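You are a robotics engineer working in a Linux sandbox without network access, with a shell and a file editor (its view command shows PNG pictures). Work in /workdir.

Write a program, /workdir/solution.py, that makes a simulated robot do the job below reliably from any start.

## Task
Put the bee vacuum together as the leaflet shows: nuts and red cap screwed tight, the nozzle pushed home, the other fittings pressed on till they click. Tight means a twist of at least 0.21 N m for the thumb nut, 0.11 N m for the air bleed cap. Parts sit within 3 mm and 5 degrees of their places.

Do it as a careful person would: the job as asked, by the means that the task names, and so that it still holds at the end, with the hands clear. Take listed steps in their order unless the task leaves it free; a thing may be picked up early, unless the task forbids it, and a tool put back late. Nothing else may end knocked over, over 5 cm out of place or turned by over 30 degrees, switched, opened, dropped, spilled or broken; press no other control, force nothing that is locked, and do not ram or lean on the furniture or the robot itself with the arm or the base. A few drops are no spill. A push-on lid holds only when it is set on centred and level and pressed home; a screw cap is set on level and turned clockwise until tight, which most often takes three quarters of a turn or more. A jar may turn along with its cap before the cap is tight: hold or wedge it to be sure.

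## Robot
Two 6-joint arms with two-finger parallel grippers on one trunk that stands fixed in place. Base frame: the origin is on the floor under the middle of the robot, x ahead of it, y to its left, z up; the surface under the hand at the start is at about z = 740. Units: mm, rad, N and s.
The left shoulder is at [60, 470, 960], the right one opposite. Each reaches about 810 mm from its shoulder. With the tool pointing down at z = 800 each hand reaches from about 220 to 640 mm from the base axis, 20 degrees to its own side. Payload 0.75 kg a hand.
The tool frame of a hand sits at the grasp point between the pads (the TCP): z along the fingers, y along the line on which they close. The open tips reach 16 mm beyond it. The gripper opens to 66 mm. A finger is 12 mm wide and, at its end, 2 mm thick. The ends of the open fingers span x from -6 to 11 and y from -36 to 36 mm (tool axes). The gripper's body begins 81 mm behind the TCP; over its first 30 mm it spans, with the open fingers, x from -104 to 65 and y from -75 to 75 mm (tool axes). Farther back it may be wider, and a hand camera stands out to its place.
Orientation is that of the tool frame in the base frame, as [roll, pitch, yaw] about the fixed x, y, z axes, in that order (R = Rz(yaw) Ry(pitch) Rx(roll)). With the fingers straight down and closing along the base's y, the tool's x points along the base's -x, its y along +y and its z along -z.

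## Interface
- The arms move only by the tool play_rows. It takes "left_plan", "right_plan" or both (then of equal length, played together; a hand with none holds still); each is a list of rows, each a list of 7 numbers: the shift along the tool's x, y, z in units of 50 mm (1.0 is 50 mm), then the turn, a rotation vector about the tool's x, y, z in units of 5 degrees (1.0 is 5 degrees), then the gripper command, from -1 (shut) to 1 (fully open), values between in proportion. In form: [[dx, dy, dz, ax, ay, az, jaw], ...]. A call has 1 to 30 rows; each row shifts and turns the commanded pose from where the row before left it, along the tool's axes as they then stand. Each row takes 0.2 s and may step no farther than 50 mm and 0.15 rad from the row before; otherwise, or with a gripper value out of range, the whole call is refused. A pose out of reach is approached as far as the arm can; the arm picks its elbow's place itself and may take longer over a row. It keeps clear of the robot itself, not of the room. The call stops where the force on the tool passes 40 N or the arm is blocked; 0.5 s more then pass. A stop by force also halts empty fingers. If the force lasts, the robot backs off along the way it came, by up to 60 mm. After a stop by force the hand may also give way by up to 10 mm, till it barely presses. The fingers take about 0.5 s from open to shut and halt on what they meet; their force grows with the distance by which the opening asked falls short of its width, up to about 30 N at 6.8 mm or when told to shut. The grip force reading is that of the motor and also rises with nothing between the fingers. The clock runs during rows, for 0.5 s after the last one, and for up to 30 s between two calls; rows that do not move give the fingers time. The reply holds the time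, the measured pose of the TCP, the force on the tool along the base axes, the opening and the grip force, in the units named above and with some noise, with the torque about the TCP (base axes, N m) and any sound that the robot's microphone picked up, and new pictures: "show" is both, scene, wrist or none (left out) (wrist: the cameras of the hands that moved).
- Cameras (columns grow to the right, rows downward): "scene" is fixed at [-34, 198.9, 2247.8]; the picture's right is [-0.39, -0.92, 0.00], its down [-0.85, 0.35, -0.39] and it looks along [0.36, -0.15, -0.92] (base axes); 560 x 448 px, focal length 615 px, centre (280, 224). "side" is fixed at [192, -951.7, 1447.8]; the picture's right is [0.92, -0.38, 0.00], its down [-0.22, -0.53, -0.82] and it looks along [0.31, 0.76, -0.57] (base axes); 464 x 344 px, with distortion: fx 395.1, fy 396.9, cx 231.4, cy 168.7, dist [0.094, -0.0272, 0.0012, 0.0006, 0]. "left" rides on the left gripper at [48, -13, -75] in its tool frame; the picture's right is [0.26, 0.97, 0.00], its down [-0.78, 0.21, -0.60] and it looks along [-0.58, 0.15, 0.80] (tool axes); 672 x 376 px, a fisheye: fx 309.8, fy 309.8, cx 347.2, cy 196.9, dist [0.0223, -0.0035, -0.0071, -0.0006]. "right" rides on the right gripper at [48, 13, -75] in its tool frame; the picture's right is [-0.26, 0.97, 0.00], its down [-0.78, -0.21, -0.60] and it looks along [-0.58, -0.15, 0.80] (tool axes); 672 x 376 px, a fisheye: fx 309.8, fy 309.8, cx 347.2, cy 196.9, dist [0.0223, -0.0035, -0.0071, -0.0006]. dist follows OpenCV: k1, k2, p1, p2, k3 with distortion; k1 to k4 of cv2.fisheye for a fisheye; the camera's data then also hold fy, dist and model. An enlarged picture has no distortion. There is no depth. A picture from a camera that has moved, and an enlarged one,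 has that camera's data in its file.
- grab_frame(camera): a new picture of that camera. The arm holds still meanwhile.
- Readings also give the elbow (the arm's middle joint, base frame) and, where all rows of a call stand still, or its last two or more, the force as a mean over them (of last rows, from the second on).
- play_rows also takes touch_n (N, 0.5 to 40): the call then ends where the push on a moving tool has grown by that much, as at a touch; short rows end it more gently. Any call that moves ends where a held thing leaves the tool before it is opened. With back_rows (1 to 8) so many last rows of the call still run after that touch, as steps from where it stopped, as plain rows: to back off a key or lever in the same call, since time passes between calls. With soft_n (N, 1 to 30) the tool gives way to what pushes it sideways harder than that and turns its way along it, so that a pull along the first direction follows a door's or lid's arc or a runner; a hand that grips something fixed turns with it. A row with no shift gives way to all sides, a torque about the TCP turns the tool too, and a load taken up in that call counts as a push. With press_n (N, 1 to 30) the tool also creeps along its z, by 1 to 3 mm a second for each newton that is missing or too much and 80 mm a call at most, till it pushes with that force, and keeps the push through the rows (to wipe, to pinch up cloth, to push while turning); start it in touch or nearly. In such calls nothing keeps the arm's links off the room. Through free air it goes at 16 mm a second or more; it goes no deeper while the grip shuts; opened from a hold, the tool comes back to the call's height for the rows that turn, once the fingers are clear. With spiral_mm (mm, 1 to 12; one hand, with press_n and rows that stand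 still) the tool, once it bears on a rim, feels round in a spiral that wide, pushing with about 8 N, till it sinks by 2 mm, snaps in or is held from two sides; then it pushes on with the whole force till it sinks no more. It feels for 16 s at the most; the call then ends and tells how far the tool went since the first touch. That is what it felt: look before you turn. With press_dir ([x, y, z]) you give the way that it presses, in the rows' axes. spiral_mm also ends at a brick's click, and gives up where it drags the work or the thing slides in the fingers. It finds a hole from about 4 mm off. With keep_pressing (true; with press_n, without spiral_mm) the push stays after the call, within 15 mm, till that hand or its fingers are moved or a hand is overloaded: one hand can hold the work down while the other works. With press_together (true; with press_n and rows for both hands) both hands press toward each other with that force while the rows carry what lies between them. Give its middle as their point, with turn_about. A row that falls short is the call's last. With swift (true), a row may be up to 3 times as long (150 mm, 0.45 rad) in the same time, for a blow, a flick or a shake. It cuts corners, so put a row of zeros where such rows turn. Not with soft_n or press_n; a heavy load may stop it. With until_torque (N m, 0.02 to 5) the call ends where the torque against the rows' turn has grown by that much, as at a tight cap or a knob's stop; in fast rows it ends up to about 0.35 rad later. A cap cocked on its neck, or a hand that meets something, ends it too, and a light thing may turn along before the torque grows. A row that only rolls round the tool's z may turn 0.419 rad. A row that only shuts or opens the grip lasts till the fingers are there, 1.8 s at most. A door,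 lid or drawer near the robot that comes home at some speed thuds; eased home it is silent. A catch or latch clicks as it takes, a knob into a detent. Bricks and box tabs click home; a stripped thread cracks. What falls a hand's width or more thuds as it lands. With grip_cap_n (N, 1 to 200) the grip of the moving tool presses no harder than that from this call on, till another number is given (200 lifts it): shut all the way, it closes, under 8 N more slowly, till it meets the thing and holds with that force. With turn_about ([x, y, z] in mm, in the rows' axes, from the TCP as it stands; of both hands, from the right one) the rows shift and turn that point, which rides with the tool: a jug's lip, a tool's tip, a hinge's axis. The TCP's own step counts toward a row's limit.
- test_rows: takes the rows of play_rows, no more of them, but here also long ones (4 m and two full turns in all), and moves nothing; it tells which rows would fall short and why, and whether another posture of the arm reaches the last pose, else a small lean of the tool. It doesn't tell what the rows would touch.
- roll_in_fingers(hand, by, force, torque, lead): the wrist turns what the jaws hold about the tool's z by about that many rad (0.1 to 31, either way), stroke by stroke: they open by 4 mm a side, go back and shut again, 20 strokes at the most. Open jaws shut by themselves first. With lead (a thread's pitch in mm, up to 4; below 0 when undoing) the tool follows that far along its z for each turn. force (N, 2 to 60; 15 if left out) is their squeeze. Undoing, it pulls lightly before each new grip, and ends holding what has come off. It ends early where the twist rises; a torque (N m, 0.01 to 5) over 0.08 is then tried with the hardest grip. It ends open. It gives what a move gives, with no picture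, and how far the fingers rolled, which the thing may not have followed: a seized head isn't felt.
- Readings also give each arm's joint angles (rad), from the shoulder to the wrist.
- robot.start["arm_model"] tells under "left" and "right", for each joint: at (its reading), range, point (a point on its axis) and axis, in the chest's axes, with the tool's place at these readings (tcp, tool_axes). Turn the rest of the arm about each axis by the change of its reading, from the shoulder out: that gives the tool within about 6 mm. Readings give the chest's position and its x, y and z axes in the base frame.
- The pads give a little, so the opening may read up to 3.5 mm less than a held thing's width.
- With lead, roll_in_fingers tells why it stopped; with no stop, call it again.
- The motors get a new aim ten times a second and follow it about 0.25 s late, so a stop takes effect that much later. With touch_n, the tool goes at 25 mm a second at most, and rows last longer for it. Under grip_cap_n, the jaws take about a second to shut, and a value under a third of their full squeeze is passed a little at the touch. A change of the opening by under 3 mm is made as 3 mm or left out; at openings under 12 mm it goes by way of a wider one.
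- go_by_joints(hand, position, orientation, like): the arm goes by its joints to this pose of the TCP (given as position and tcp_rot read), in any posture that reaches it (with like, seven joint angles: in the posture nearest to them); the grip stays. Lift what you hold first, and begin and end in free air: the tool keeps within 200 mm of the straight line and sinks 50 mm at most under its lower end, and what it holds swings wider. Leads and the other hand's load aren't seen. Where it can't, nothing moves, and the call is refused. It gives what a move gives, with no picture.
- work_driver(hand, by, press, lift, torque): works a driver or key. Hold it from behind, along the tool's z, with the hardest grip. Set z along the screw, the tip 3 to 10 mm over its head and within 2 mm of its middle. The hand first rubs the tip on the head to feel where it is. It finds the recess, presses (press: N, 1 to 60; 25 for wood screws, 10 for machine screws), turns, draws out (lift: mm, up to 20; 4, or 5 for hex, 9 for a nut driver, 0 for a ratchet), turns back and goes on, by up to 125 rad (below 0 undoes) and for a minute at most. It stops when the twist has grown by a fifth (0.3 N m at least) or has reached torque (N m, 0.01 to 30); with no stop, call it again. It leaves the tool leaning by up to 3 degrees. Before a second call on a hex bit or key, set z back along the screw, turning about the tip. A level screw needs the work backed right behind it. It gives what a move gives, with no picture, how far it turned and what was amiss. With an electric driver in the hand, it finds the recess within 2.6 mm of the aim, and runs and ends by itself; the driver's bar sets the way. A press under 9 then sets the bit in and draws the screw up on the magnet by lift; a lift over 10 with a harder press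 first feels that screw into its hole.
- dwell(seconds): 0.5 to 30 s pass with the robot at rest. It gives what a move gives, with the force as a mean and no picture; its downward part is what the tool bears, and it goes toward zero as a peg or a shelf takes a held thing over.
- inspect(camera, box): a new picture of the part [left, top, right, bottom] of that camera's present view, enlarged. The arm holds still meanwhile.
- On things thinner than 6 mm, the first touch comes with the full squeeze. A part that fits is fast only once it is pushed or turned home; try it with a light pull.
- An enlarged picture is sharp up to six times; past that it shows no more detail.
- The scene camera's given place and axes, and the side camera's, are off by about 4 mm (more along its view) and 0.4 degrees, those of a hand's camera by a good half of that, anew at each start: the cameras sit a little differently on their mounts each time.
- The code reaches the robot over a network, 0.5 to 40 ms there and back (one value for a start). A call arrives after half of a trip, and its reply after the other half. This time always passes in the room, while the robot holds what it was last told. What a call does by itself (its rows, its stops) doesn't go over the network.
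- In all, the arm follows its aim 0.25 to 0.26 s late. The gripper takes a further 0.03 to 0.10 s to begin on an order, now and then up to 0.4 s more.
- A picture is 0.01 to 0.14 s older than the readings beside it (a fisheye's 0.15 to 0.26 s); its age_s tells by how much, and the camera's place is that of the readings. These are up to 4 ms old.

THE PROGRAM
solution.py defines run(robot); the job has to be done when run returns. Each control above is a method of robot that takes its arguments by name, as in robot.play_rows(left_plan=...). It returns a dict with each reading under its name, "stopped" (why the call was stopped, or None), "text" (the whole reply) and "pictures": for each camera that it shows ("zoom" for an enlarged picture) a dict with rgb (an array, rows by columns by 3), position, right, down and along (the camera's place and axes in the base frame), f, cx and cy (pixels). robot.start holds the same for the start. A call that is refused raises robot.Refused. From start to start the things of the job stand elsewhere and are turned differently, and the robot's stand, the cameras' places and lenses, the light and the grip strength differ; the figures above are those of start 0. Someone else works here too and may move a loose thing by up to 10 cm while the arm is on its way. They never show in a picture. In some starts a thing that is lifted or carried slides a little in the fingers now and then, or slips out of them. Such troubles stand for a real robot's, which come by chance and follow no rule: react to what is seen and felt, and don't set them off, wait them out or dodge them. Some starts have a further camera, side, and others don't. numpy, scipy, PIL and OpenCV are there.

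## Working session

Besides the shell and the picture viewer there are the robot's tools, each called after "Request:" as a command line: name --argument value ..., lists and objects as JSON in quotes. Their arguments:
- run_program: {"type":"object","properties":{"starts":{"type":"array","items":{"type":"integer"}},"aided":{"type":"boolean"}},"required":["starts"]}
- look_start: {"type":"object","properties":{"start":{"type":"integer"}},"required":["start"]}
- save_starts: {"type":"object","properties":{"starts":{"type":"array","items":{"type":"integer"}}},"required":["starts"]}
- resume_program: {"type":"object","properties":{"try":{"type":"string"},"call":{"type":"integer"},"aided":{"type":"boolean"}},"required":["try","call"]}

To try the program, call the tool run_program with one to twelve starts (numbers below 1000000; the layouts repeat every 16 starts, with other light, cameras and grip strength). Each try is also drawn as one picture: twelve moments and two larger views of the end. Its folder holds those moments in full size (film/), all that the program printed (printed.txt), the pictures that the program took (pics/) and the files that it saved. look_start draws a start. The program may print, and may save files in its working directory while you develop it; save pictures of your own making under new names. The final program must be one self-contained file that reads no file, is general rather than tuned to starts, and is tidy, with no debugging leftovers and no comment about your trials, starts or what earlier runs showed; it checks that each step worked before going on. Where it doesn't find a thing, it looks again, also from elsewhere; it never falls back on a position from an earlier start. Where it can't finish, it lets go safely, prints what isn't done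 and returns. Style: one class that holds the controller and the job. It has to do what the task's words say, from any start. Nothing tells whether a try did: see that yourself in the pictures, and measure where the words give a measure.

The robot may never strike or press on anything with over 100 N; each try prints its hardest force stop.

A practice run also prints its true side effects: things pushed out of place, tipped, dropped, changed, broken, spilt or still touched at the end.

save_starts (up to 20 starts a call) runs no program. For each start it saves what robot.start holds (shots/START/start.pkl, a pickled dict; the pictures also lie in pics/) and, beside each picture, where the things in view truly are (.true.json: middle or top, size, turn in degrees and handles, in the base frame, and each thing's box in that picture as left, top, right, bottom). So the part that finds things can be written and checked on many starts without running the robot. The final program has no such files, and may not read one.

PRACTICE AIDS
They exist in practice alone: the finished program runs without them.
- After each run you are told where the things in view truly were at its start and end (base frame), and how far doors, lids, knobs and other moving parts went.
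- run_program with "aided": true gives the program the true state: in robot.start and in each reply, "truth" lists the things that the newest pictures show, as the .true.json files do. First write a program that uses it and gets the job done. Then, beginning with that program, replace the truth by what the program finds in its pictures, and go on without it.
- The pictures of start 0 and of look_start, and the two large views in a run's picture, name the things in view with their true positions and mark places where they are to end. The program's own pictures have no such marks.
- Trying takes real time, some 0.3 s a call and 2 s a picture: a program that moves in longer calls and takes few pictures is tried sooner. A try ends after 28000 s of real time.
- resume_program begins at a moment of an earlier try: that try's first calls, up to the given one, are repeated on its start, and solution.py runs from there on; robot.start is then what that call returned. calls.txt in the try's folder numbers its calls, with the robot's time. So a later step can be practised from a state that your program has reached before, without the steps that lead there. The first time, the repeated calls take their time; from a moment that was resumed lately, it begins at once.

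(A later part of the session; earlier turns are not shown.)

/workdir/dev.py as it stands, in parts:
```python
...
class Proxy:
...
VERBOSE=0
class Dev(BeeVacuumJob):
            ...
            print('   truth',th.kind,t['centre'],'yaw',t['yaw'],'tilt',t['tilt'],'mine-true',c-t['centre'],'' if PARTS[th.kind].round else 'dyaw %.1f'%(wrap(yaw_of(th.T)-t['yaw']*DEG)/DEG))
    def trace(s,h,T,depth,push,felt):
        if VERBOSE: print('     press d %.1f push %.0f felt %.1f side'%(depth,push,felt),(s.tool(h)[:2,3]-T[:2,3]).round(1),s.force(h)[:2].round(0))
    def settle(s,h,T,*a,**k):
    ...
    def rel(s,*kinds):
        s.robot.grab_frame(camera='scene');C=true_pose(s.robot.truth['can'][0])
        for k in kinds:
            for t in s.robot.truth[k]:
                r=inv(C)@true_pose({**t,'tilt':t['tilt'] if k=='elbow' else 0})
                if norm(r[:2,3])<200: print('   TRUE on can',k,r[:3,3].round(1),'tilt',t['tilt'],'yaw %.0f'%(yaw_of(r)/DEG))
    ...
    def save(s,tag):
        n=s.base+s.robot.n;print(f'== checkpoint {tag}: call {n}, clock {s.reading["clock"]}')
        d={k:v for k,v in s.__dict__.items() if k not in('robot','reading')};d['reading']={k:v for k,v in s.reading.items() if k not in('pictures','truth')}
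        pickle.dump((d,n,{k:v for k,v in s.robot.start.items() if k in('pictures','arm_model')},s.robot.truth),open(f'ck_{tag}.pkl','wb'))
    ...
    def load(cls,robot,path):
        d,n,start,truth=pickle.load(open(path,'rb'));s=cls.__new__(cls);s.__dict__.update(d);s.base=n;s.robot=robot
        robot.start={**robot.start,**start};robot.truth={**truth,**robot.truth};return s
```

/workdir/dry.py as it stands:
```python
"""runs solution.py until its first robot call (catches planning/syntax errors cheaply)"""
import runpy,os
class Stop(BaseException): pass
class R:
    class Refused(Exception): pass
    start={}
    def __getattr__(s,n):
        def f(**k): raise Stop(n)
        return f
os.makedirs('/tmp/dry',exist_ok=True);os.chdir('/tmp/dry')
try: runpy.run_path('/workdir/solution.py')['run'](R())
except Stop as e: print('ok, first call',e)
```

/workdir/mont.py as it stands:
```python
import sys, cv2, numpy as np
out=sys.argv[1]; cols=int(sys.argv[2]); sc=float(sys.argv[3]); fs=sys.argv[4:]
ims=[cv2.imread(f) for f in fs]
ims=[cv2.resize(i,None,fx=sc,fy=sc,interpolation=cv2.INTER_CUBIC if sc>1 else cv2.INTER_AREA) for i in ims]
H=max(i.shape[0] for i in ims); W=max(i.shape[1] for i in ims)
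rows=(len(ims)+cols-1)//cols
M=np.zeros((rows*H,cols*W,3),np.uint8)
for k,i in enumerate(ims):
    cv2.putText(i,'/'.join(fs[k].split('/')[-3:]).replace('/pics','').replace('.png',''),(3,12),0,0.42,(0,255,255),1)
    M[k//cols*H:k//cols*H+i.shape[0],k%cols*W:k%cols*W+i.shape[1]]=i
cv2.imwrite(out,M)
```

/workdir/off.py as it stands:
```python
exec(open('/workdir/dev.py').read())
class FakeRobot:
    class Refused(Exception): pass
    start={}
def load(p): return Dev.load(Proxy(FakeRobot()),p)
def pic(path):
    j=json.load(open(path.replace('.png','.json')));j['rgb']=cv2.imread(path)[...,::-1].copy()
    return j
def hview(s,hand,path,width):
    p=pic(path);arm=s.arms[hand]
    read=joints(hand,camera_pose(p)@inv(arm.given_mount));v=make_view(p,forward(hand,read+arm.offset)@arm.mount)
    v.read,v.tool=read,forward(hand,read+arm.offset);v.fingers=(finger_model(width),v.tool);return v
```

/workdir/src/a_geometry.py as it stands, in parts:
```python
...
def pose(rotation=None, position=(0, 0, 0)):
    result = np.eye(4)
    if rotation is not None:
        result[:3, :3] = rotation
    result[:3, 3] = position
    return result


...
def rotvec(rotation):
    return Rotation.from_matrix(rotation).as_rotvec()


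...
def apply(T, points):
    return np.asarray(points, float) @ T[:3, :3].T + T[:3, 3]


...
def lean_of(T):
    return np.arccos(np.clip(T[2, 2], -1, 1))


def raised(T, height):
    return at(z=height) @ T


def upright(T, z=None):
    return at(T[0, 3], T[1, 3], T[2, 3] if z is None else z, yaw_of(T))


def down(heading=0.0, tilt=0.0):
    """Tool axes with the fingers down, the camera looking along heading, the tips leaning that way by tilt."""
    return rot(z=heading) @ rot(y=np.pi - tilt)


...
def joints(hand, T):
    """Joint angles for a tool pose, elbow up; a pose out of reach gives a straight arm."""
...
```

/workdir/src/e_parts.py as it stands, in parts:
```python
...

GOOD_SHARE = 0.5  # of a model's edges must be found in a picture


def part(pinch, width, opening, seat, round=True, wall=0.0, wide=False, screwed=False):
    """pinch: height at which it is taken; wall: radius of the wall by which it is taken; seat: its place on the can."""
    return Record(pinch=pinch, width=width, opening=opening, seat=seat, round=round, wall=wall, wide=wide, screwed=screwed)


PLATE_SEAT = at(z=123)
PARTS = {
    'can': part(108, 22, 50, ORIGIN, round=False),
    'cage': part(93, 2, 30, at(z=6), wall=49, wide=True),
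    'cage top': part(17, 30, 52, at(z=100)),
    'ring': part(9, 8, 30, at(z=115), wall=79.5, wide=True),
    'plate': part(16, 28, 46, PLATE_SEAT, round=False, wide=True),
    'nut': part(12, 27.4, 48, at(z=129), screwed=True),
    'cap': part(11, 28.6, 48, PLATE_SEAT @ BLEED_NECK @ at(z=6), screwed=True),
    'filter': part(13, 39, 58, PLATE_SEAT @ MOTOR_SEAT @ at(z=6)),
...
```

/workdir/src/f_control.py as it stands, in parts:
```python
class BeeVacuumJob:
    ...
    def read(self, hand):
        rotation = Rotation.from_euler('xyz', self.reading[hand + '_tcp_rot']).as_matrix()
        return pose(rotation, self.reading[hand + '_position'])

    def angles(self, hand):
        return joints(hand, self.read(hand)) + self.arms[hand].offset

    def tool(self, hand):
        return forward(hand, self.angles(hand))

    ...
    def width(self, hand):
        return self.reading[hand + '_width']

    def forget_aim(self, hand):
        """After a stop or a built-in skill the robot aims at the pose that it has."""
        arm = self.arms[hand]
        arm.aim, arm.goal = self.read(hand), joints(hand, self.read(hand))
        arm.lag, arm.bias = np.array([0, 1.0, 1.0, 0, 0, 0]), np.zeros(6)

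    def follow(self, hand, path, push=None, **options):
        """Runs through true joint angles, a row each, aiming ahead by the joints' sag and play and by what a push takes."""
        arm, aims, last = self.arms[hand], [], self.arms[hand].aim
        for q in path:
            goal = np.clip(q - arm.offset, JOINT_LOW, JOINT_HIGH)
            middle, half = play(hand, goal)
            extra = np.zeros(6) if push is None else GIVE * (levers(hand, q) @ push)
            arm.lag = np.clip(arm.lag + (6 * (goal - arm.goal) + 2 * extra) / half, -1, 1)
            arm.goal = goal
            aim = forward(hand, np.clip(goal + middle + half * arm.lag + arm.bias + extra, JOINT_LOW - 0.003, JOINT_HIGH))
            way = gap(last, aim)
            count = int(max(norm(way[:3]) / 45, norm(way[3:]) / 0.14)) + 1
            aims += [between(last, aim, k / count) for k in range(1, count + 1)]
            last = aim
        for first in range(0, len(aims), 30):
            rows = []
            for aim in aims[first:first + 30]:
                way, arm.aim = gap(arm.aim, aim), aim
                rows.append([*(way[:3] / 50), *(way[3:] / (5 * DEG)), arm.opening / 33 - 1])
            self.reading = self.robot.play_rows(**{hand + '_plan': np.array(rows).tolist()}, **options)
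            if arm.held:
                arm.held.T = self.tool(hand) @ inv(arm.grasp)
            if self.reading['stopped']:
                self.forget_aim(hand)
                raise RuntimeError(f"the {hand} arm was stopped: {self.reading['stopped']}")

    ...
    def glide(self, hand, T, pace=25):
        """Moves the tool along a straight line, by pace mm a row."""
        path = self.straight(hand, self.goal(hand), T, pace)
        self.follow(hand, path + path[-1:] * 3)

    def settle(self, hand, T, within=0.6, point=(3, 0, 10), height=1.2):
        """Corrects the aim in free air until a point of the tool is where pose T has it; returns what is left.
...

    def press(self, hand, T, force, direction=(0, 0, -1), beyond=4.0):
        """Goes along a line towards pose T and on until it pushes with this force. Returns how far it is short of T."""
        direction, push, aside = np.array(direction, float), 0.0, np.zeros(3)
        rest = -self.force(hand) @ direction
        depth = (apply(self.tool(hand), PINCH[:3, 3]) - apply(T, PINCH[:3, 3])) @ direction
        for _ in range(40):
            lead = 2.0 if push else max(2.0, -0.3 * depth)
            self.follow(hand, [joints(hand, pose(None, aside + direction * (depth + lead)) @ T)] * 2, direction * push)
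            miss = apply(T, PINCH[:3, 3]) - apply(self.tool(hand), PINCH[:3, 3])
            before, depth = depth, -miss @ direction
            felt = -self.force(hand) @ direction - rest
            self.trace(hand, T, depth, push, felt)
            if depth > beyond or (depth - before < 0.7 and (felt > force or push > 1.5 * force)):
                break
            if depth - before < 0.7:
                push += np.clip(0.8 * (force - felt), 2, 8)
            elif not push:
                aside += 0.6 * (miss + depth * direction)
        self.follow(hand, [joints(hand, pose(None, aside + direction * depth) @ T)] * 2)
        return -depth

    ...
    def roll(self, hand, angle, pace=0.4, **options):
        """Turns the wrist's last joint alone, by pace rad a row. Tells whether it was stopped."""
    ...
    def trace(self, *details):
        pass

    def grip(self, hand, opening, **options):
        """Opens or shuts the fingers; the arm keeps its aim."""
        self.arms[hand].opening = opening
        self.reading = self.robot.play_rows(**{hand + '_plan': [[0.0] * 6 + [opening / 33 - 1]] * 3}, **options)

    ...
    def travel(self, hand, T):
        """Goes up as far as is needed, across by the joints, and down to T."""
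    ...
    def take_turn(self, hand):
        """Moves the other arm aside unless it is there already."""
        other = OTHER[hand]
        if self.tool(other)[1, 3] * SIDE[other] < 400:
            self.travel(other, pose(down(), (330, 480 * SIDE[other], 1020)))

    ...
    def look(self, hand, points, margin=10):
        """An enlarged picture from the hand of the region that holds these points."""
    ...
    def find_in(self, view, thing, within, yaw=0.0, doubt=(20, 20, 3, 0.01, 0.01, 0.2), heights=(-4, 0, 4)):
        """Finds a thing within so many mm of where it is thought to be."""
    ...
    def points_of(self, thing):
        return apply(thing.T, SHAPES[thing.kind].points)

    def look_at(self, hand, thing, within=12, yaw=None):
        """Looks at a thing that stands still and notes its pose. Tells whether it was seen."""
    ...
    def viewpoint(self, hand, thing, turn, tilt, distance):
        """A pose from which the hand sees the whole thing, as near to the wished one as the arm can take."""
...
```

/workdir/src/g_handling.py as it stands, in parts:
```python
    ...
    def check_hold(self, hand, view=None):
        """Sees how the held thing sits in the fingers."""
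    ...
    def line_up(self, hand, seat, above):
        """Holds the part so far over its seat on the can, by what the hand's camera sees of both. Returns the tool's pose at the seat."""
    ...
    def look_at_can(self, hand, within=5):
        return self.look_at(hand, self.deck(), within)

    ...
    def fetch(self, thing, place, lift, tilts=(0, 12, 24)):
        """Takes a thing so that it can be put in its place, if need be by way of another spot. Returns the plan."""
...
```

```bash
cd /workdir; head -40 runs/029_start4/printed.txt
```

```text
0 share 0.99 tool off [-0.67  2.3  -4.6 ] nut on can [-91.87 -33.48 135.85]
  w 26.6 q5 2.73 tool [-1.69 -0.01 -2.25] [-1.28  2.75  0.23] [0.02, 0.15, 0.01] [-0.19, 0.03, 0.07] clock 592.4
   TRUE on can nut [-93.  -33.4 133. ] tilt 0 yaw 120
   can [379.0, 74.0, 808.0] 32.0
1 share 0.90 tool off [-3.04  0.56 -4.39] nut on can [-92.15 -34.95 136.63]
  w 26.8 q5 2.74 tool [-1.78 -1.78  0.6 ] [-0.81 -0.33 -0.06] [-0.02, -0.09, -0.03] [0.19, -0.1, 0.05] clock 614.2
   TRUE on can nut [-92.1 -33.9 132. ] tilt 0 yaw 170
   can [376.0, 73.0, 808.0] 32.0
2 share 0.99 tool off [ 1.96 -0.74  3.39] nut on can [-94.63 -33.59 134.85]
  w 25.8 q5 2.74 tool [-2.33  0.73 -1.22] [ 1.43 -3.21 -0.07] [-0.23, 0.03, 0.01] [0.18, -0.06, 0.05] clock 629.6
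   TRUE on can nut [-92.4 -32.5 132. ] tilt 0 yaw -143
   can [376.0, 73.0, 808.0] 32.0
3 share 0.95 tool off [-2.16  0.21  1.29] nut on can [-94.8  -32.42 133.59]
  w 26.2 q5 2.73 tool [-0.55  1.37  1.49] [-0.96  1.62 -0.86] [0.07, 0.11, 0.01] [-0.18, 0.14, 0.04] clock 645.7
   TRUE on can nut [-91.1 -33.3 132. ] tilt 1 yaw -100
   can [376.0, 73.0, 809.0] 31.0
4 share 0.98 tool off [2.39 0.22 3.61] nut on can [-95.28 -31.57 133.03]
  w 26.9 q5 2.75 tool [-0.73 -0.78 -3.49] [ 0.08 -2.02  3.97] [-0.03, -0.14, 0.01] [0.19, -0.01, 0.02] clock 665.5
   TRUE on can nut [-92.5 -33.6 130. ] tilt 0 yaw -56
   can [376.0, 73.0, 808.0] 31.0
5 share 0.97 tool off [ 0.29  0.4  -6.12] nut on can [-95.34 -31.84 131.37]
  w 26.8 q5 2.74 tool [-2.4   0.32 -0.01] [-0.39  1.59  0.18] [-0.12, 0.3, -0.02] [-0.14, -0.07, 0.07] clock 685.2
   TRUE on can nut [-92.  -32.7 129. ] tilt 0 yaw -9
   can [376.0, 72.0, 808.0] 31.0
6 share 0.98 tool off [-3.54  0.23  3.65] nut on can [-95.68 -31.56 130.96]
  w 25.8 q5 2.73 tool [-1.2  -0.8   0.12] [ 1.01 -2.47 -0.34] [-0.16, 0.09, -0.01] [-0.18, 0.02, 0.05] clock 705.3
   TRUE on can nut [-92.  -32.7 128. ] tilt 0 yaw 38
   can [376.0, 72.0, 808.0] 31.0
7 share 0.98 tool off [-2.34  0.84  4.16] nut on can [-96.08 -32.46 130.8 ]
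  [108 play_rows] stopped in row 22 (left hand): the torque grew by the amount asked; the commanded pose is now the measured one
  w 26.3 q5 1.17 tool [-0.6   2.58  0.12] [-0.8  1.3  3.8] [-0.05, 0.19, 0.0] [0.13, 0.08, -0.08] clock 725.8
   TRUE on can nut [-92.  -32.7 127. ] tilt 0 yaw -179
   can [376.0, 71.0, 808.0] 31.0
== checkpoint nut2: call 501, clock 725.8
  more: cmd 1.262 q5 1.236 [0.02, -0.02, 0.08] [-0.39  1.51  0.08]
   TRUE on can nut [-92.  -32.7 127. ] tilt 0 yaw 178
  more: cmd 1.342 q5 1.308 [-0.11, -0.07, 0.15] [-1.12  2.33  0.35]
   TRUE on can nut [-92.5 -33.6 127. ] tilt 0 yaw 174
  more: cmd 1.422 q5 1.395 [0.02, -0.01, 0.08] [0.08 0.98 0.21]
   TRUE on can nut [-92.5 -33.6 127. ] tilt 0 yaw 174
```

```bash
cd /workdir; python mont.py v/m.png 4 0.55 runs/029_start4/ov/o_*.jpg runs/029_start4/ov/000.jpg runs/029_start4/ov/007.jpg; ls runs/029_start4/film | tail -5
```

```text
07_730s.png
08_732s.png
09_735s.png
10_737s.png
11_738s.png
```

View /workdir/v/m.png

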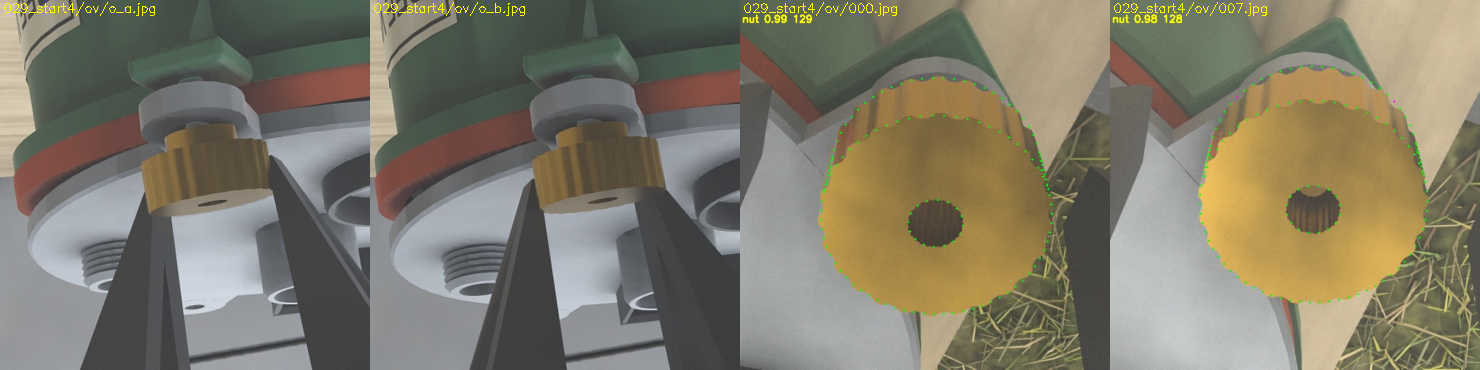

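```bash
cd /workdir
cat > src/h_screwing.py <<'EOF'

    # ------------------------------------------------------------ threads

    def twist(self, hand):
        """The torque with which the hand turns clockwise, seen from above."""
        return self.reading[hand + '_wrist_torque'][2]

    def wound_back(self, hand, T):
        """Tool pose T, rolled to where a stroke begins."""
        return T @ at(yaw=-STROKE / 2 - joints(hand, T)[5])

    def start_thread(self, hand, seat):
        """Sets the held part on its thread and turns it till it withstands a light pull. Tells whether it met a stop."""
        arm, can = self.arms[hand], self.thing('can')
        thing = arm.held
        entry = PARTS[thing.kind].entry
        for _ in range(5):
            seat = inv(can.T) @ self.wound_back(hand, can.T @ seat @ arm.grasp) @ inv(arm.grasp)
            seat = upright(at(*seat[:3, 3]) @ pose(seat[:3, :3]))
            self.travel(hand, raised(can.T @ seat @ arm.grasp, entry + 20))
            self.press(hand, self.line_up(hand, seat, entry + 3), 3, keep=True)
            stopped = self.roll(hand, STROKE, 0.2, until_torque=PARTS[thing.kind].tight)
            low = self.tool(hand)
            self.glide(hand, raised(low, 7), 3)
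            self.check_hold(hand)
            self.look_at_can(hand)
            place = inv(can.T @ seat) @ thing.T
            self.trace(place)
            if place[2, 3] < entry + 1:
                self.glide(hand, low, 3)
                arm.held, thing.built = None, True
                self.grip(hand, PARTS[thing.kind].width + 16)
                return stopped
            self.glide(hand, raised(low, 25), 10)
            self.roll(hand, -STROKE)
        raise RuntimeError(f'the {thing.kind} does not take on its thread')

    def stroke(self, hand, thing):
        """Takes a new grip on a part that is on its thread and turns it on. Tells whether it met a stop."""
        spec = PARTS[thing.kind]
        self.roll(hand, -STROKE / 2 - self.angles(hand)[5])
        if not self.look_at(hand, thing, 6):
            raise RuntimeError(f'the {thing.kind} is not on its thread')
        T = self.wound_back(hand, pose(down(), apply(thing.T, (0, 0, spec.pinch))) @ at(z=-10))
        self.follow(hand, [joints(hand, T)] * 2)
        self.settle(hand, T, 0.9, (0, 0, 10), 1.5)
        self.grip(hand, 0)
        if abs(self.width(hand) - spec.width + 1.5) > 3:
            raise RuntimeError(f'the fingers shut to {self.width(hand)} mm on the {thing.kind}')
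        return self.roll(hand, STROKE, 0.25, until_torque=spec.tight)
EOF
python - <<'EOF'
p='/workdir/src/f_control.py';s=open(p).read()
s=s.replace("def press(self, hand, T, force, direction=(0, 0, -1), beyond=4.0):","def press(self, hand, T, force, direction=(0, 0, -1), beyond=4.0, keep=False):")
s=s.replace("        self.follow(hand, [joints(hand, pose(None, aside + direction * depth) @ T)] * 2)\n","        if not keep:\n            self.follow(hand, [joints(hand, pose(None, aside + direction * depth) @ T)] * 2)\n")
s=s.replace("""        if self.reading['stopped']:
            self.forget_aim(hand)
        return bool""","""        if arm.held:
            arm.held.T = self.tool(hand) @ inv(arm.grasp)
        if self.reading['stopped']:
            self.forget_aim(hand)
        return bool""")
open(p,'w').write(s)
p='/workdir/src/e_parts.py';s=open(p).read()
s=s.replace('''def part(pinch, width, opening, seat, round=True, wall=0.0, wide=False, screwed=False):''','''def part(pinch, width, opening, seat, round=True, wall=0.0, wide=False, screwed=False, entry=0.0, tight=0.0):''')
s=s.replace("screwed=screwed)","screwed=screwed,\n                  entry=entry, tight=tight)")
s=s.replace("at(z=129), screwed=True)","at(z=127), screwed=True, entry=11, tight=0.21)")
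s=s.replace("at(z=6), screwed=True)","at(z=6), screwed=True, entry=12, tight=0.11)")
s=s.replace("GOOD_SHARE = 0.5 ","STROKE = 5.5  # of the wrist when it turns a nut\nGOOD_SHARE = 0.5 ")
open(p,'w').write(s)
p='/workdir/dev.py';s=open(p).read()
s=s.replace('''    def trace(s,h,T,depth,push,felt):
''','''    def trace(s,*a):
        if len(a)==1: print('   trace',a[0][:3,3],'lean %.1f'%(lean_of(a[0])/DEG));return
        h,T,depth,push,felt=a
''')
open(p,'w').write(s)
EOF
cat > solution.py <<'EOF'
exec(open('/workdir/dev.py').read())
def run(robot):
    global VERBOSE
    s=Dev.load(Proxy(robot),'/workdir/runs/024_start4/ck_plate.pkl');VERBOSE=0
    can=s.thing('can')
    nuts=sorted([t for t in s.things if t.kind=='nut'],key=lambda t:-t.T[1,3])
    can.T=upright(s.thing('plate').T@inv(PLATE_SEAT))
    for th,lug in zip(nuts,[LUGS[1],LUGS[0],LUGS[2]]):
        seat=lug@PARTS['nut'].seat
        p=s.fetch(th,can.T@seat,33,(0,));h=p.hand;seat=inv(can.T)@p.end
        s.start_thread(h,seat);s.rel('nut');print('clock',s.reading['clock'])
        for k in range(4):
            st=s.stroke(h,th);print(k,st,s.width(h),s.twist(h),s.reading['clock']);s.grip(h,44)
        s.rel('nut');s.glide(h,raised(s.tool(h),40));s.save('nut%d'%nuts.index(th) if False else 'n%d'%[i for i,n in enumerate(nuts) if n is th][0])
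EOF
python dry.py
```

```text
 take nut left at [458.94 402.09] tilt 0 clock 501.4
ok, first call play_rows
```

Request:
resume_program --try "024_start4" --call 344 --aided true

```text
start 4: the program crashed; ended at 562 s after 33 calls; force stops 0; side effects: none; picture: runs/030_start4/film.png
truly, at the start (base frame, mm): vacuum can middle [392.0, -127.0, 808.0], turned -173.0 degrees; mesh catch cage middle [659.0, 71.0, 790.0], turned -175.0 degrees; seal ring middle [392.0, 157.0, 744.0], turned -83.0 degrees; vacuum top plate middle [388.0, -362.0, 753.0], turned -87.0 degrees; fan filter middle [411.0, 303.0, 749.0], turned 109.0 degrees; suction nozzle middle [450.0, -534.0, 765.0], turned -90.0 degrees; catch cage top middle [570.0, 236.0, 751.0], turned -72.0 degrees; thumb nut middle [527.0, 50.0, 748.0], turned 92.0 degrees; thumb nut middle [456.0, 396.0, 748.0], turned -51.0 degrees; thumb nut middle [268.0, 64.0, 748.0], turned -101.0 degrees; air bleed cap middle [554.0, 350.0, 748.0], turned -16.0 degrees; fan motor middle [684.0, -578.0, 777.0], turned 127.0 degrees; exhaust muffler middle [356.0, -574.0, 753.0], turned -10.0 degrees; battery pack middle [583.0, -134.0, 765.0], turned -6.0 degrees; inlet elbow middle [524.0, -667.0, 761.0], turned 33.0 degrees
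truly, at the end (base frame, mm): vacuum can middle [368.0, 60.0, 808.0], turned 32.0 degrees; seal ring middle [375.0, 49.0, 859.0], turned 107.0 degrees; vacuum top plate middle [368.0, 61.0, 876.0], turned 32.0 degrees; fan filter middle [411.0, 303.0, 749.0], turned 109.0 degrees; suction nozzle middle [450.0, -534.0, 765.0], turned -90.0 degrees; thumb nut middle [325.0, 396.0, 748.0], turned 30.0 degrees; thumb nut middle [315.0, -29.0, 882.0], turned -99.0 degrees; thumb nut middle [287.0, 297.0, 748.0], turned 30.0 degrees; air bleed cap middle [554.0, 350.0, 748.0], turned -16.0 degrees; fan motor middle [684.0, -578.0, 777.0], turned 127.0 degrees; exhaust muffler middle [356.0, -574.0, 753.0], turned -10.0 degrees; battery pack middle [583.0, -134.0, 765.0], turned -6.0 degrees; inlet elbow middle [524.0, -667.0, 761.0], turned 33.0 degrees
 take nut left at [458.94 402.09] tilt 0 clock 501.4
   width 26.6 grasp off [-0.48  0.15 -1.06 -0.47 -0.39  0.12]
   trace [ 1.   -1.63 12.09] lean 2.2
  [31 play_rows] stopped in row 10 (left hand): the held thing left the tool; the commanded pose is now the measured one
Traceback (most recent call last):
  File "solution.py", line 11, in run
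    s.start_thread(h,seat);s.rel('nut');print('clock',s.reading['clock'])
    ~~~~~~~~~~~~~~^^^^^^^^
  File "/workdir/job.py", line 1188, in start_thread
  File "/workdir/job.py", line 1021, in line_up
  File "/workdir/job.py", line 1006, in check_hold
RuntimeError: the nut is not seen in the fingers
```

```bash
cd /workdir; head -30 runs/030_start4/printed.txt
```

```text
 take nut left at [458.94 402.09] tilt 0 clock 501.4
   width 26.6 grasp off [-0.48  0.15 -1.06 -0.47 -0.39  0.12]
   trace [ 1.   -1.63 12.09] lean 2.2
  [31 play_rows] stopped in row 10 (left hand): the held thing left the tool; the commanded pose is now the measured one
Traceback (most recent call last):
  File "solution.py", line 11, in run
    s.start_thread(h,seat);s.rel('nut');print('clock',s.reading['clock'])
    ~~~~~~~~~~~~~~^^^^^^^^
  File "/workdir/job.py", line 1188, in start_thread
  File "/workdir/job.py", line 1021, in line_up
  File "/workdir/job.py", line 1006, in check_hold
RuntimeError: the nut is not seen in the fingers
```

```bash
cd /workdir; ls runs/030_start4/ov; python mont.py v/m.png 4 0.55 $(ls runs/030_start4/ov/0*.jpg | tail -8); tail -12 runs/030_start4/calls.txt | cut -c1-200
```

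```text
000.jpg
001.jpg
002.jpg
003.jpg
004.jpg
005.jpg
006.jpg
007.jpg
008.jpg
009.jpg
366 539.2 s play_rows
367 539.9 s play_rows
368 540.8 s play_rows
369 541.7 s play_rows
370 548.3 s play_rows
371 550.8 s play_rows
372 550.8 s inspect
373 550.9 s inspect
374 553.2 s play_rows
375 555.5 s play_rows
376 561.6 s play_rows
377 561.6 s inspect
```

View /workdir/v/m.png

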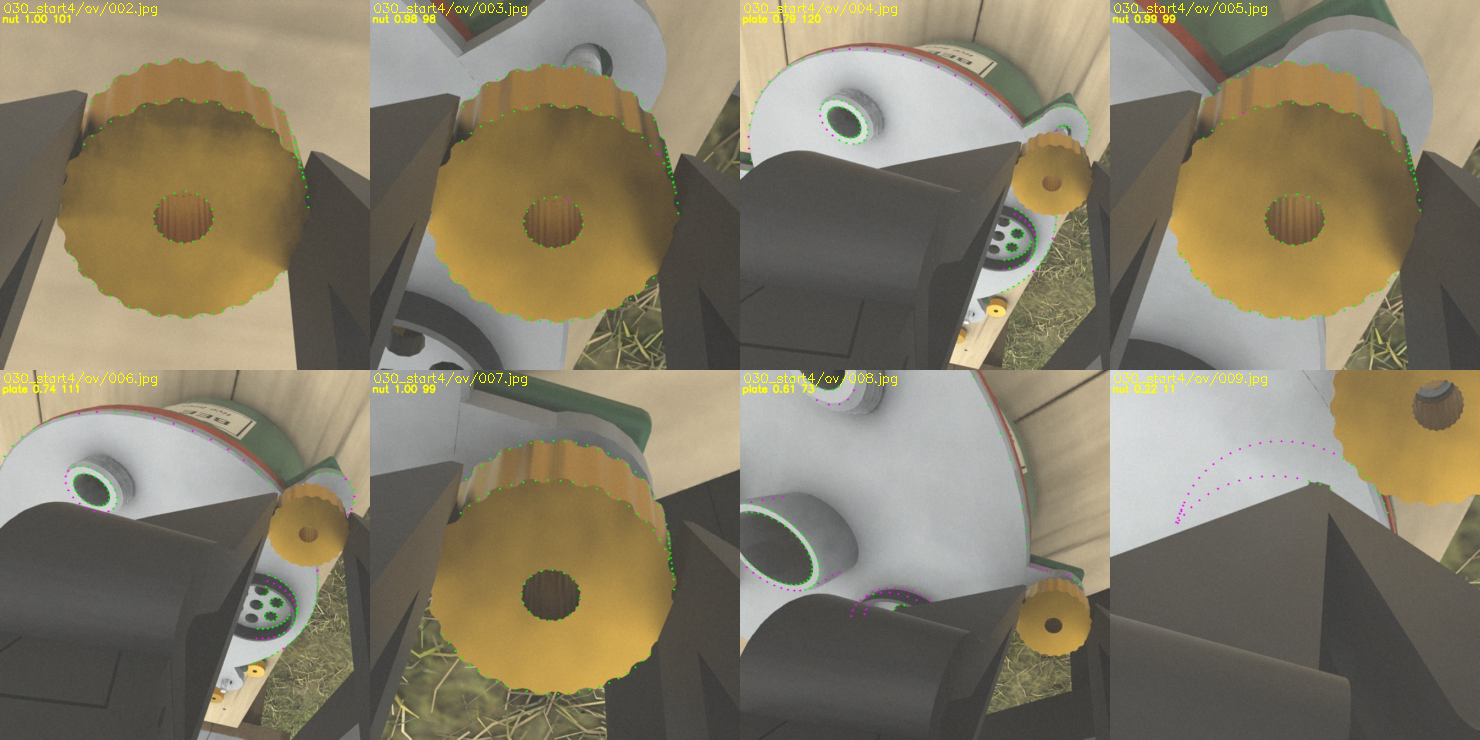

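```bash
cd /workdir; ls runs/030_start4/pics | grep png; cat > t1.py <<'EOF'
exec(open('/workdir/off.py').read())
s=load('/workdir/runs/024_start4/ck_plate.pkl');os.chdir('/workdir/v')
pl=s.thing('plate');fs=sorted(glob.glob('/workdir/runs/030_start4/pics/*zoom.png'))
for f in [fs[4],fs[6],fs[8]]:
    v=hview(s,'left',f,26.6)
    for doubt in [(2.5,2.5,2.5,.006,.006,.025),(5,5,5,.05,.05,.05)]:
        r=s.find_in(v,pl,6,.05,doubt);print(f[-15:],r.id,'%.2f'%r.share,r.count,r.T[:3,3],rotvec(upright(r.T)[:3,:3].T@r.T[:3,:3])/DEG,'lug in tool',apply(inv(v.tool)@r.T@LUGS[1],(0,0,6)))
EOF
python t1.py; python mont.py v/m.png 3 0.75 v/ov/00[0-2].jpg
```

```text
396_scene.png
400_zoom.png
402_zoom.png
409_zoom.png
413_zoom.png
414_zoom.png
416_zoom.png
417_zoom.png
425_zoom.png
426_zoom.png
431_zoom.png
cs/414_zoom.png 0 0.74 121 [390.95  66.25 862.57] [0.4  0.12 0.  ] lug in tool [ 2.33  5.24 54.11]
cs/414_zoom.png 0 0.76 125 [390.94  66.23 862.49] [0.36 0.29 0.  ] lug in tool [ 2.37  5.2  53.89]
cs/417_zoom.png 1 0.68 114 [390.96  66.11 862.77] [ 0.31  0.01 -0.  ] lug in tool [ 0.85  8.13 40.76]
cs/417_zoom.png 1 0.66 111 [390.94  66.03 862.53] [ 0.19  0.46 -0.  ] lug in tool [ 0.94  8.06 40.22]
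cs/426_zoom.png 2 0.53 73 [390.62  70.37 863.26] [0.45 0.3  0.  ] lug in tool [-0.8   1.16 33.53]
cs/426_zoom.png 2 0.59 82 [389.97  70.5  863.03] [1.31 1.67 0.  ] lug in tool [-0.28  1.3  32.05]
```

View /workdir/v/m.png

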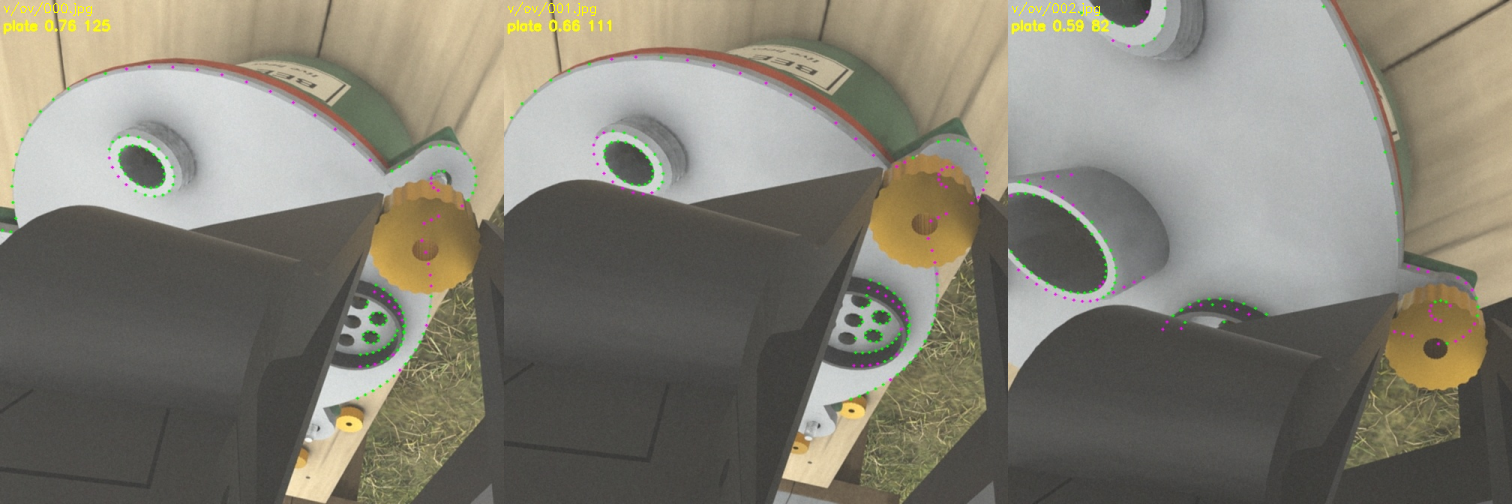

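```bash
cd /workdir; python - <<'EOF'
import cv2
a=cv2.imread('v/ov/000.jpg')[60:290,100:672];b=cv2.imread('v/ov/002.jpg')[0:500,0:672]
a=cv2.resize(a,None,fx=2.4,fy=2.4,interpolation=cv2.INTER_CUBIC);cv2.imwrite('v/m.png',a)
EOF
```

```text
(no output)
```

View /workdir/v/m.png

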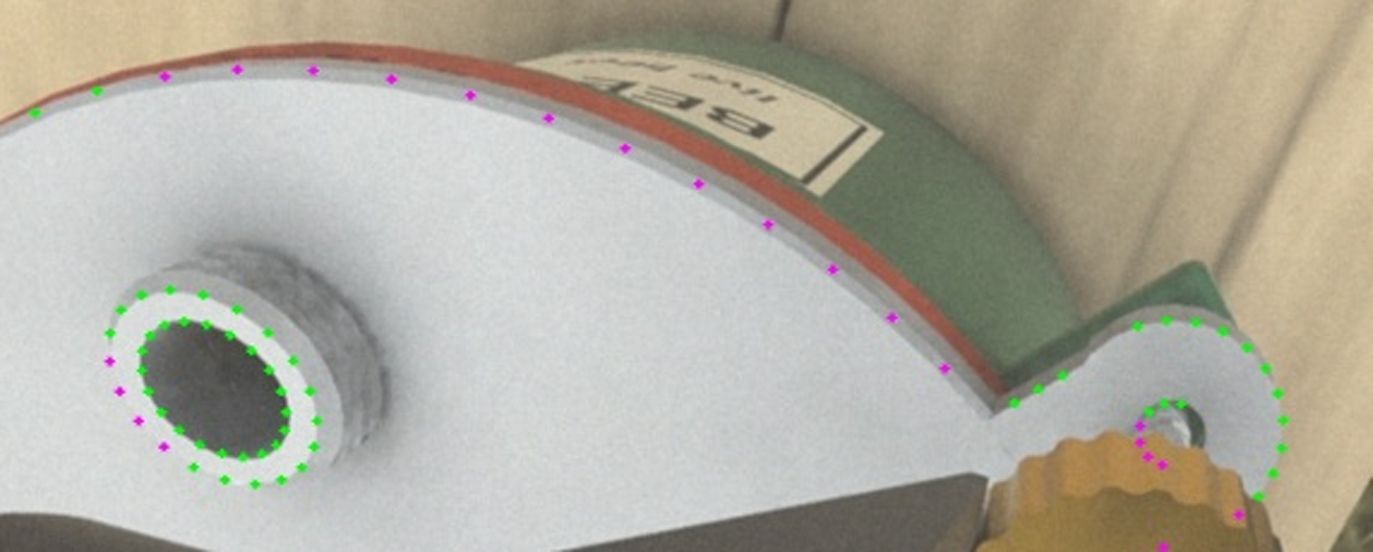

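```bash
cd /workdir; cat m_plate.py | head -50; cat > solution.py <<'EOF'
exec(open('/workdir/dev.py').read())
def run(robot):
    s=Dev.load(Proxy(robot),'/workdir/runs/024_start4/ck_plate.pkl')
    pl=s.thing('plate');h='right';s.take_turn(h);s.arms[h].opening=66;out=[]
    for h in('right','left'):
      s.take_turn(h);s.arms[h].opening=66
      for turn,tilt in((0,.1),(1.3,.5),(-1.3,.5),(0,.8)):
        T=s.viewpoint(h,pl,turn,tilt,165)
        if T is None: continue
        s.travel(h,T);s.look_at(h,pl,8)
        vs=[s.look(h,s.points_of(pl),4)]
        for F,r in((ORIGIN,22),(MOTOR_SEAT,28),(BLEED_NECK,17),(BATTERY_BAY,33),(LUGS[0],20),(LUGS[1],20),(LUGS[2],20)):
            vs.append(s.look(h,apply(pl.T@F,np.r_[np.eye(3),-np.eye(3)]*r*(1,1,.6)+(0,0,10)),0))
        out.append((pl.T,[dict(rgb=v.rgb,f=v.f,centre=v.centre,camera=v.camera,tool=v.tool) for v in vs]))
    pickle.dump(out,open('views.pkl','wb'))
EOF
python dry.py
```

```text
from fitlib import *; from showlog import *; from devlib import *
def plate(p):
    s=Shape();t=p['t']
    s.tube(p['R'],0,0,t)
    for a0,a1 in((100,190),(210,330),(350,440)): s.ring(p['R'],t,n=24,a0=np.radians(a0),a1=np.radians(a1))
    for a in(90,180+p['a'],360-p['a']):
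        F=at(yaw=np.radians(a));G=F@at(98)
        s.ring(p['lug'],t,G,12,-1.5,1.5);s.ring(p['hole'],t,G,12)
        for y in(-1,1): s.line((82,y*p['lw'],t),(94,y*p['lw'],t),F,3)
    s.tube(p['so'],p['si'],t,p['sz']);s.ring(p['so'],p['sz']);s.ring(p['si'],p['sz']);s.side(p['so'],t,p['so'],p['sz'],n=4)
    F=at(p['mx'],p['my']);s.tube(p['mo'],p['mi'],t,p['mz'],F);s.ring(p['mo'],p['mz'],F);s.ring(p['mi'],t,F);s.ring(p['mo'],t,F)
    s.ring(p['h'],t,F,8)
    for k in range(6): s.ring(p['h'],t,F@at(yaw=k*np.pi/3)@at(p['hr']),8)
    F=at(0,p['ny']);s.tube(p['no'],p['ni'],t,p['nz'],F);s.ring(p['no'],p['nz'],F,20);s.ring(p['ni'],p['nz'],F,20)
    F=at(p['bx'],p['by']);a,b,ai,bi=p['ba'],p['bb'],p['bai'],p['bbi']
    for sg in(-1,1):
        s.box((min(sg*ai,sg*a),-b,t),(max(sg*ai,sg*a),b,p['bz']),F);s.box((-a,min(sg*bi,sg*b),t),(a,max(sg*bi,sg*b),p['bz']),F)
        for x,y,z in((a,b,t),(a,b,p['bz']),(ai,bi,t)):
            s.line((sg*x,-y,z),(sg*x,y,z),F,8);s.line((-x,sg*y,z),(x,sg*y,z),F,6)
    return s
par=dict(t=6,R=82.5,a=20,lug=12,hole=3.7,lw=11,so=14.5,si=12,sz=26,mx=-44,my=23.5,mo=24,mi=21,mz=14,h=4,hr=12,ny=-56,no=10,ni=7,nz=18,bx=48.5,by=20,ba=19,bb=27,bai=16,bbi=24,bz=18)
if __name__=='__main__':
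    views=[];Ts=[];meta=[]
    sh=plate(par)
    for s in(0,7,12,20):
        log,tr,_=pickle.load(open(f'runs/005_start{s}/log.pkl','rb'));t=tr['vacuum top plate']
        W=at(*t['centre'][:2],740,np.radians(t['yaw']))@at(0,-13.5)
        for i,l in enumerate(log[:34]):
            v=View(l['pic']);T=inv(v.T)@W
            g=np.arange(-36,37,3)
            T,sc=v.search(sh,T,grid(g,g,(-12,0,12),np.radians([-4,0,4])),blur=5)
            T,q,m=v.fit(sh,T,(16,12,8,6,4,3,2.5))
            views.append(v);Ts.append(T);meta.append((s,i,W))
    free=[k for k in par if k!='t']
    par,Ts,Q=bundle(plate,par,free,views,Ts,3,Ls=(5,4));par,Ts,Q=bundle(plate,par,free,views,Ts,2)
    pickle.dump((par,Ts,meta,Q),open('plate.pkl','wb'))
    sh=plate(par);o=np.argsort(Q)
    tile([(str(meta[i][:2])+'%.2f'%Q[i],views[i].draw(sh,Ts[i])) for i in(o[0],o[8],o[70])],3,0.9)
ok, first call play_rows
```

Request:
resume_program --try "024_start4" --call 344

```text
start 4: the program ran to its end; ended at 550 s after 64 calls; force stops 0; side effects: none; picture: runs/031_start4/film.png
truly, at the start (base frame, mm): vacuum can middle [392.0, -127.0, 808.0], turned -173.0 degrees; mesh catch cage middle [659.0, 71.0, 790.0], turned -175.0 degrees; seal ring middle [392.0, 157.0, 744.0], turned -83.0 degrees; vacuum top plate middle [388.0, -362.0, 753.0], turned -87.0 degrees; fan filter middle [411.0, 303.0, 749.0], turned 109.0 degrees; suction nozzle middle [450.0, -534.0, 765.0], turned -90.0 degrees; catch cage top middle [570.0, 236.0, 751.0], turned -72.0 degrees; thumb nut middle [527.0, 50.0, 748.0], turned 92.0 degrees; thumb nut middle [456.0, 396.0, 748.0], turned -51.0 degrees; thumb nut middle [268.0, 64.0, 748.0], turned -101.0 degrees; air bleed cap middle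 [554.0, 350.0, 748.0], turned -16.0 degrees; fan motor middle [684.0, -578.0, 777.0], turned 127.0 degrees; exhaust muffler middle [356.0, -574.0, 753.0], turned -10.0 degrees; battery pack middle [583.0, -134.0, 765.0], turned -6.0 degrees; inlet elbow middle [524.0, -667.0, 761.0], turned 33.0 degrees
truly, at the end (base frame, mm): vacuum can middle [379.0, 73.0, 808.0], turned 33.0 degrees; seal ring middle [387.0, 62.0, 859.0], turned 107.0 degrees; vacuum top plate middle [378.0, 73.0, 876.0], turned 33.0 degrees; fan filter middle [411.0, 303.0, 749.0], turned 109.0 degrees; suction nozzle middle [450.0, -534.0, 765.0], turned -90.0 degrees; catch cage top middle [385.0, 62.0, 851.0], turned 73.0 degrees; thumb nut middle [325.0, 396.0, 748.0], turned 30.0 degrees; thumb nut middle [456.0, 396.0, 748.0], turned -51.0 degrees; thumb nut middle [287.0, 297.0, 748.0], turned 30.0 degrees; air bleed cap middle [554.0, 350.0, 748.0], turned -16.0 degrees; fan motor middle [684.0, -578.0, 777.0], turned 127.0 degrees; exhaust muffler middle [356.0, -574.0, 753.0], turned -10.0 degrees; battery pack middle [583.0, -134.0, 765.0], turned -6.0 degrees; inlet elbow middle [524.0, -667.0, 761.0], turned 33.0 degrees
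```

```bash
cd /workdir; cat > t1.py <<'EOF'
exec(open('/workdir/off.py').read())
out=pickle.load(open('/workdir/runs/031_start4/views.pkl','rb'));print(len(out))
rows=[]
for i in (2,3,5):
    T,vs=out[i];rows.append(np.hstack([cv2.resize(vs[k]['rgb'],(380,380),interpolation=cv2.INTER_AREA) for k in(1,2,3,4,6)]))
cv2.imwrite('v/m.png',np.vstack(rows)[...,::-1])
EOF
python t1.py
```

```text
6
```

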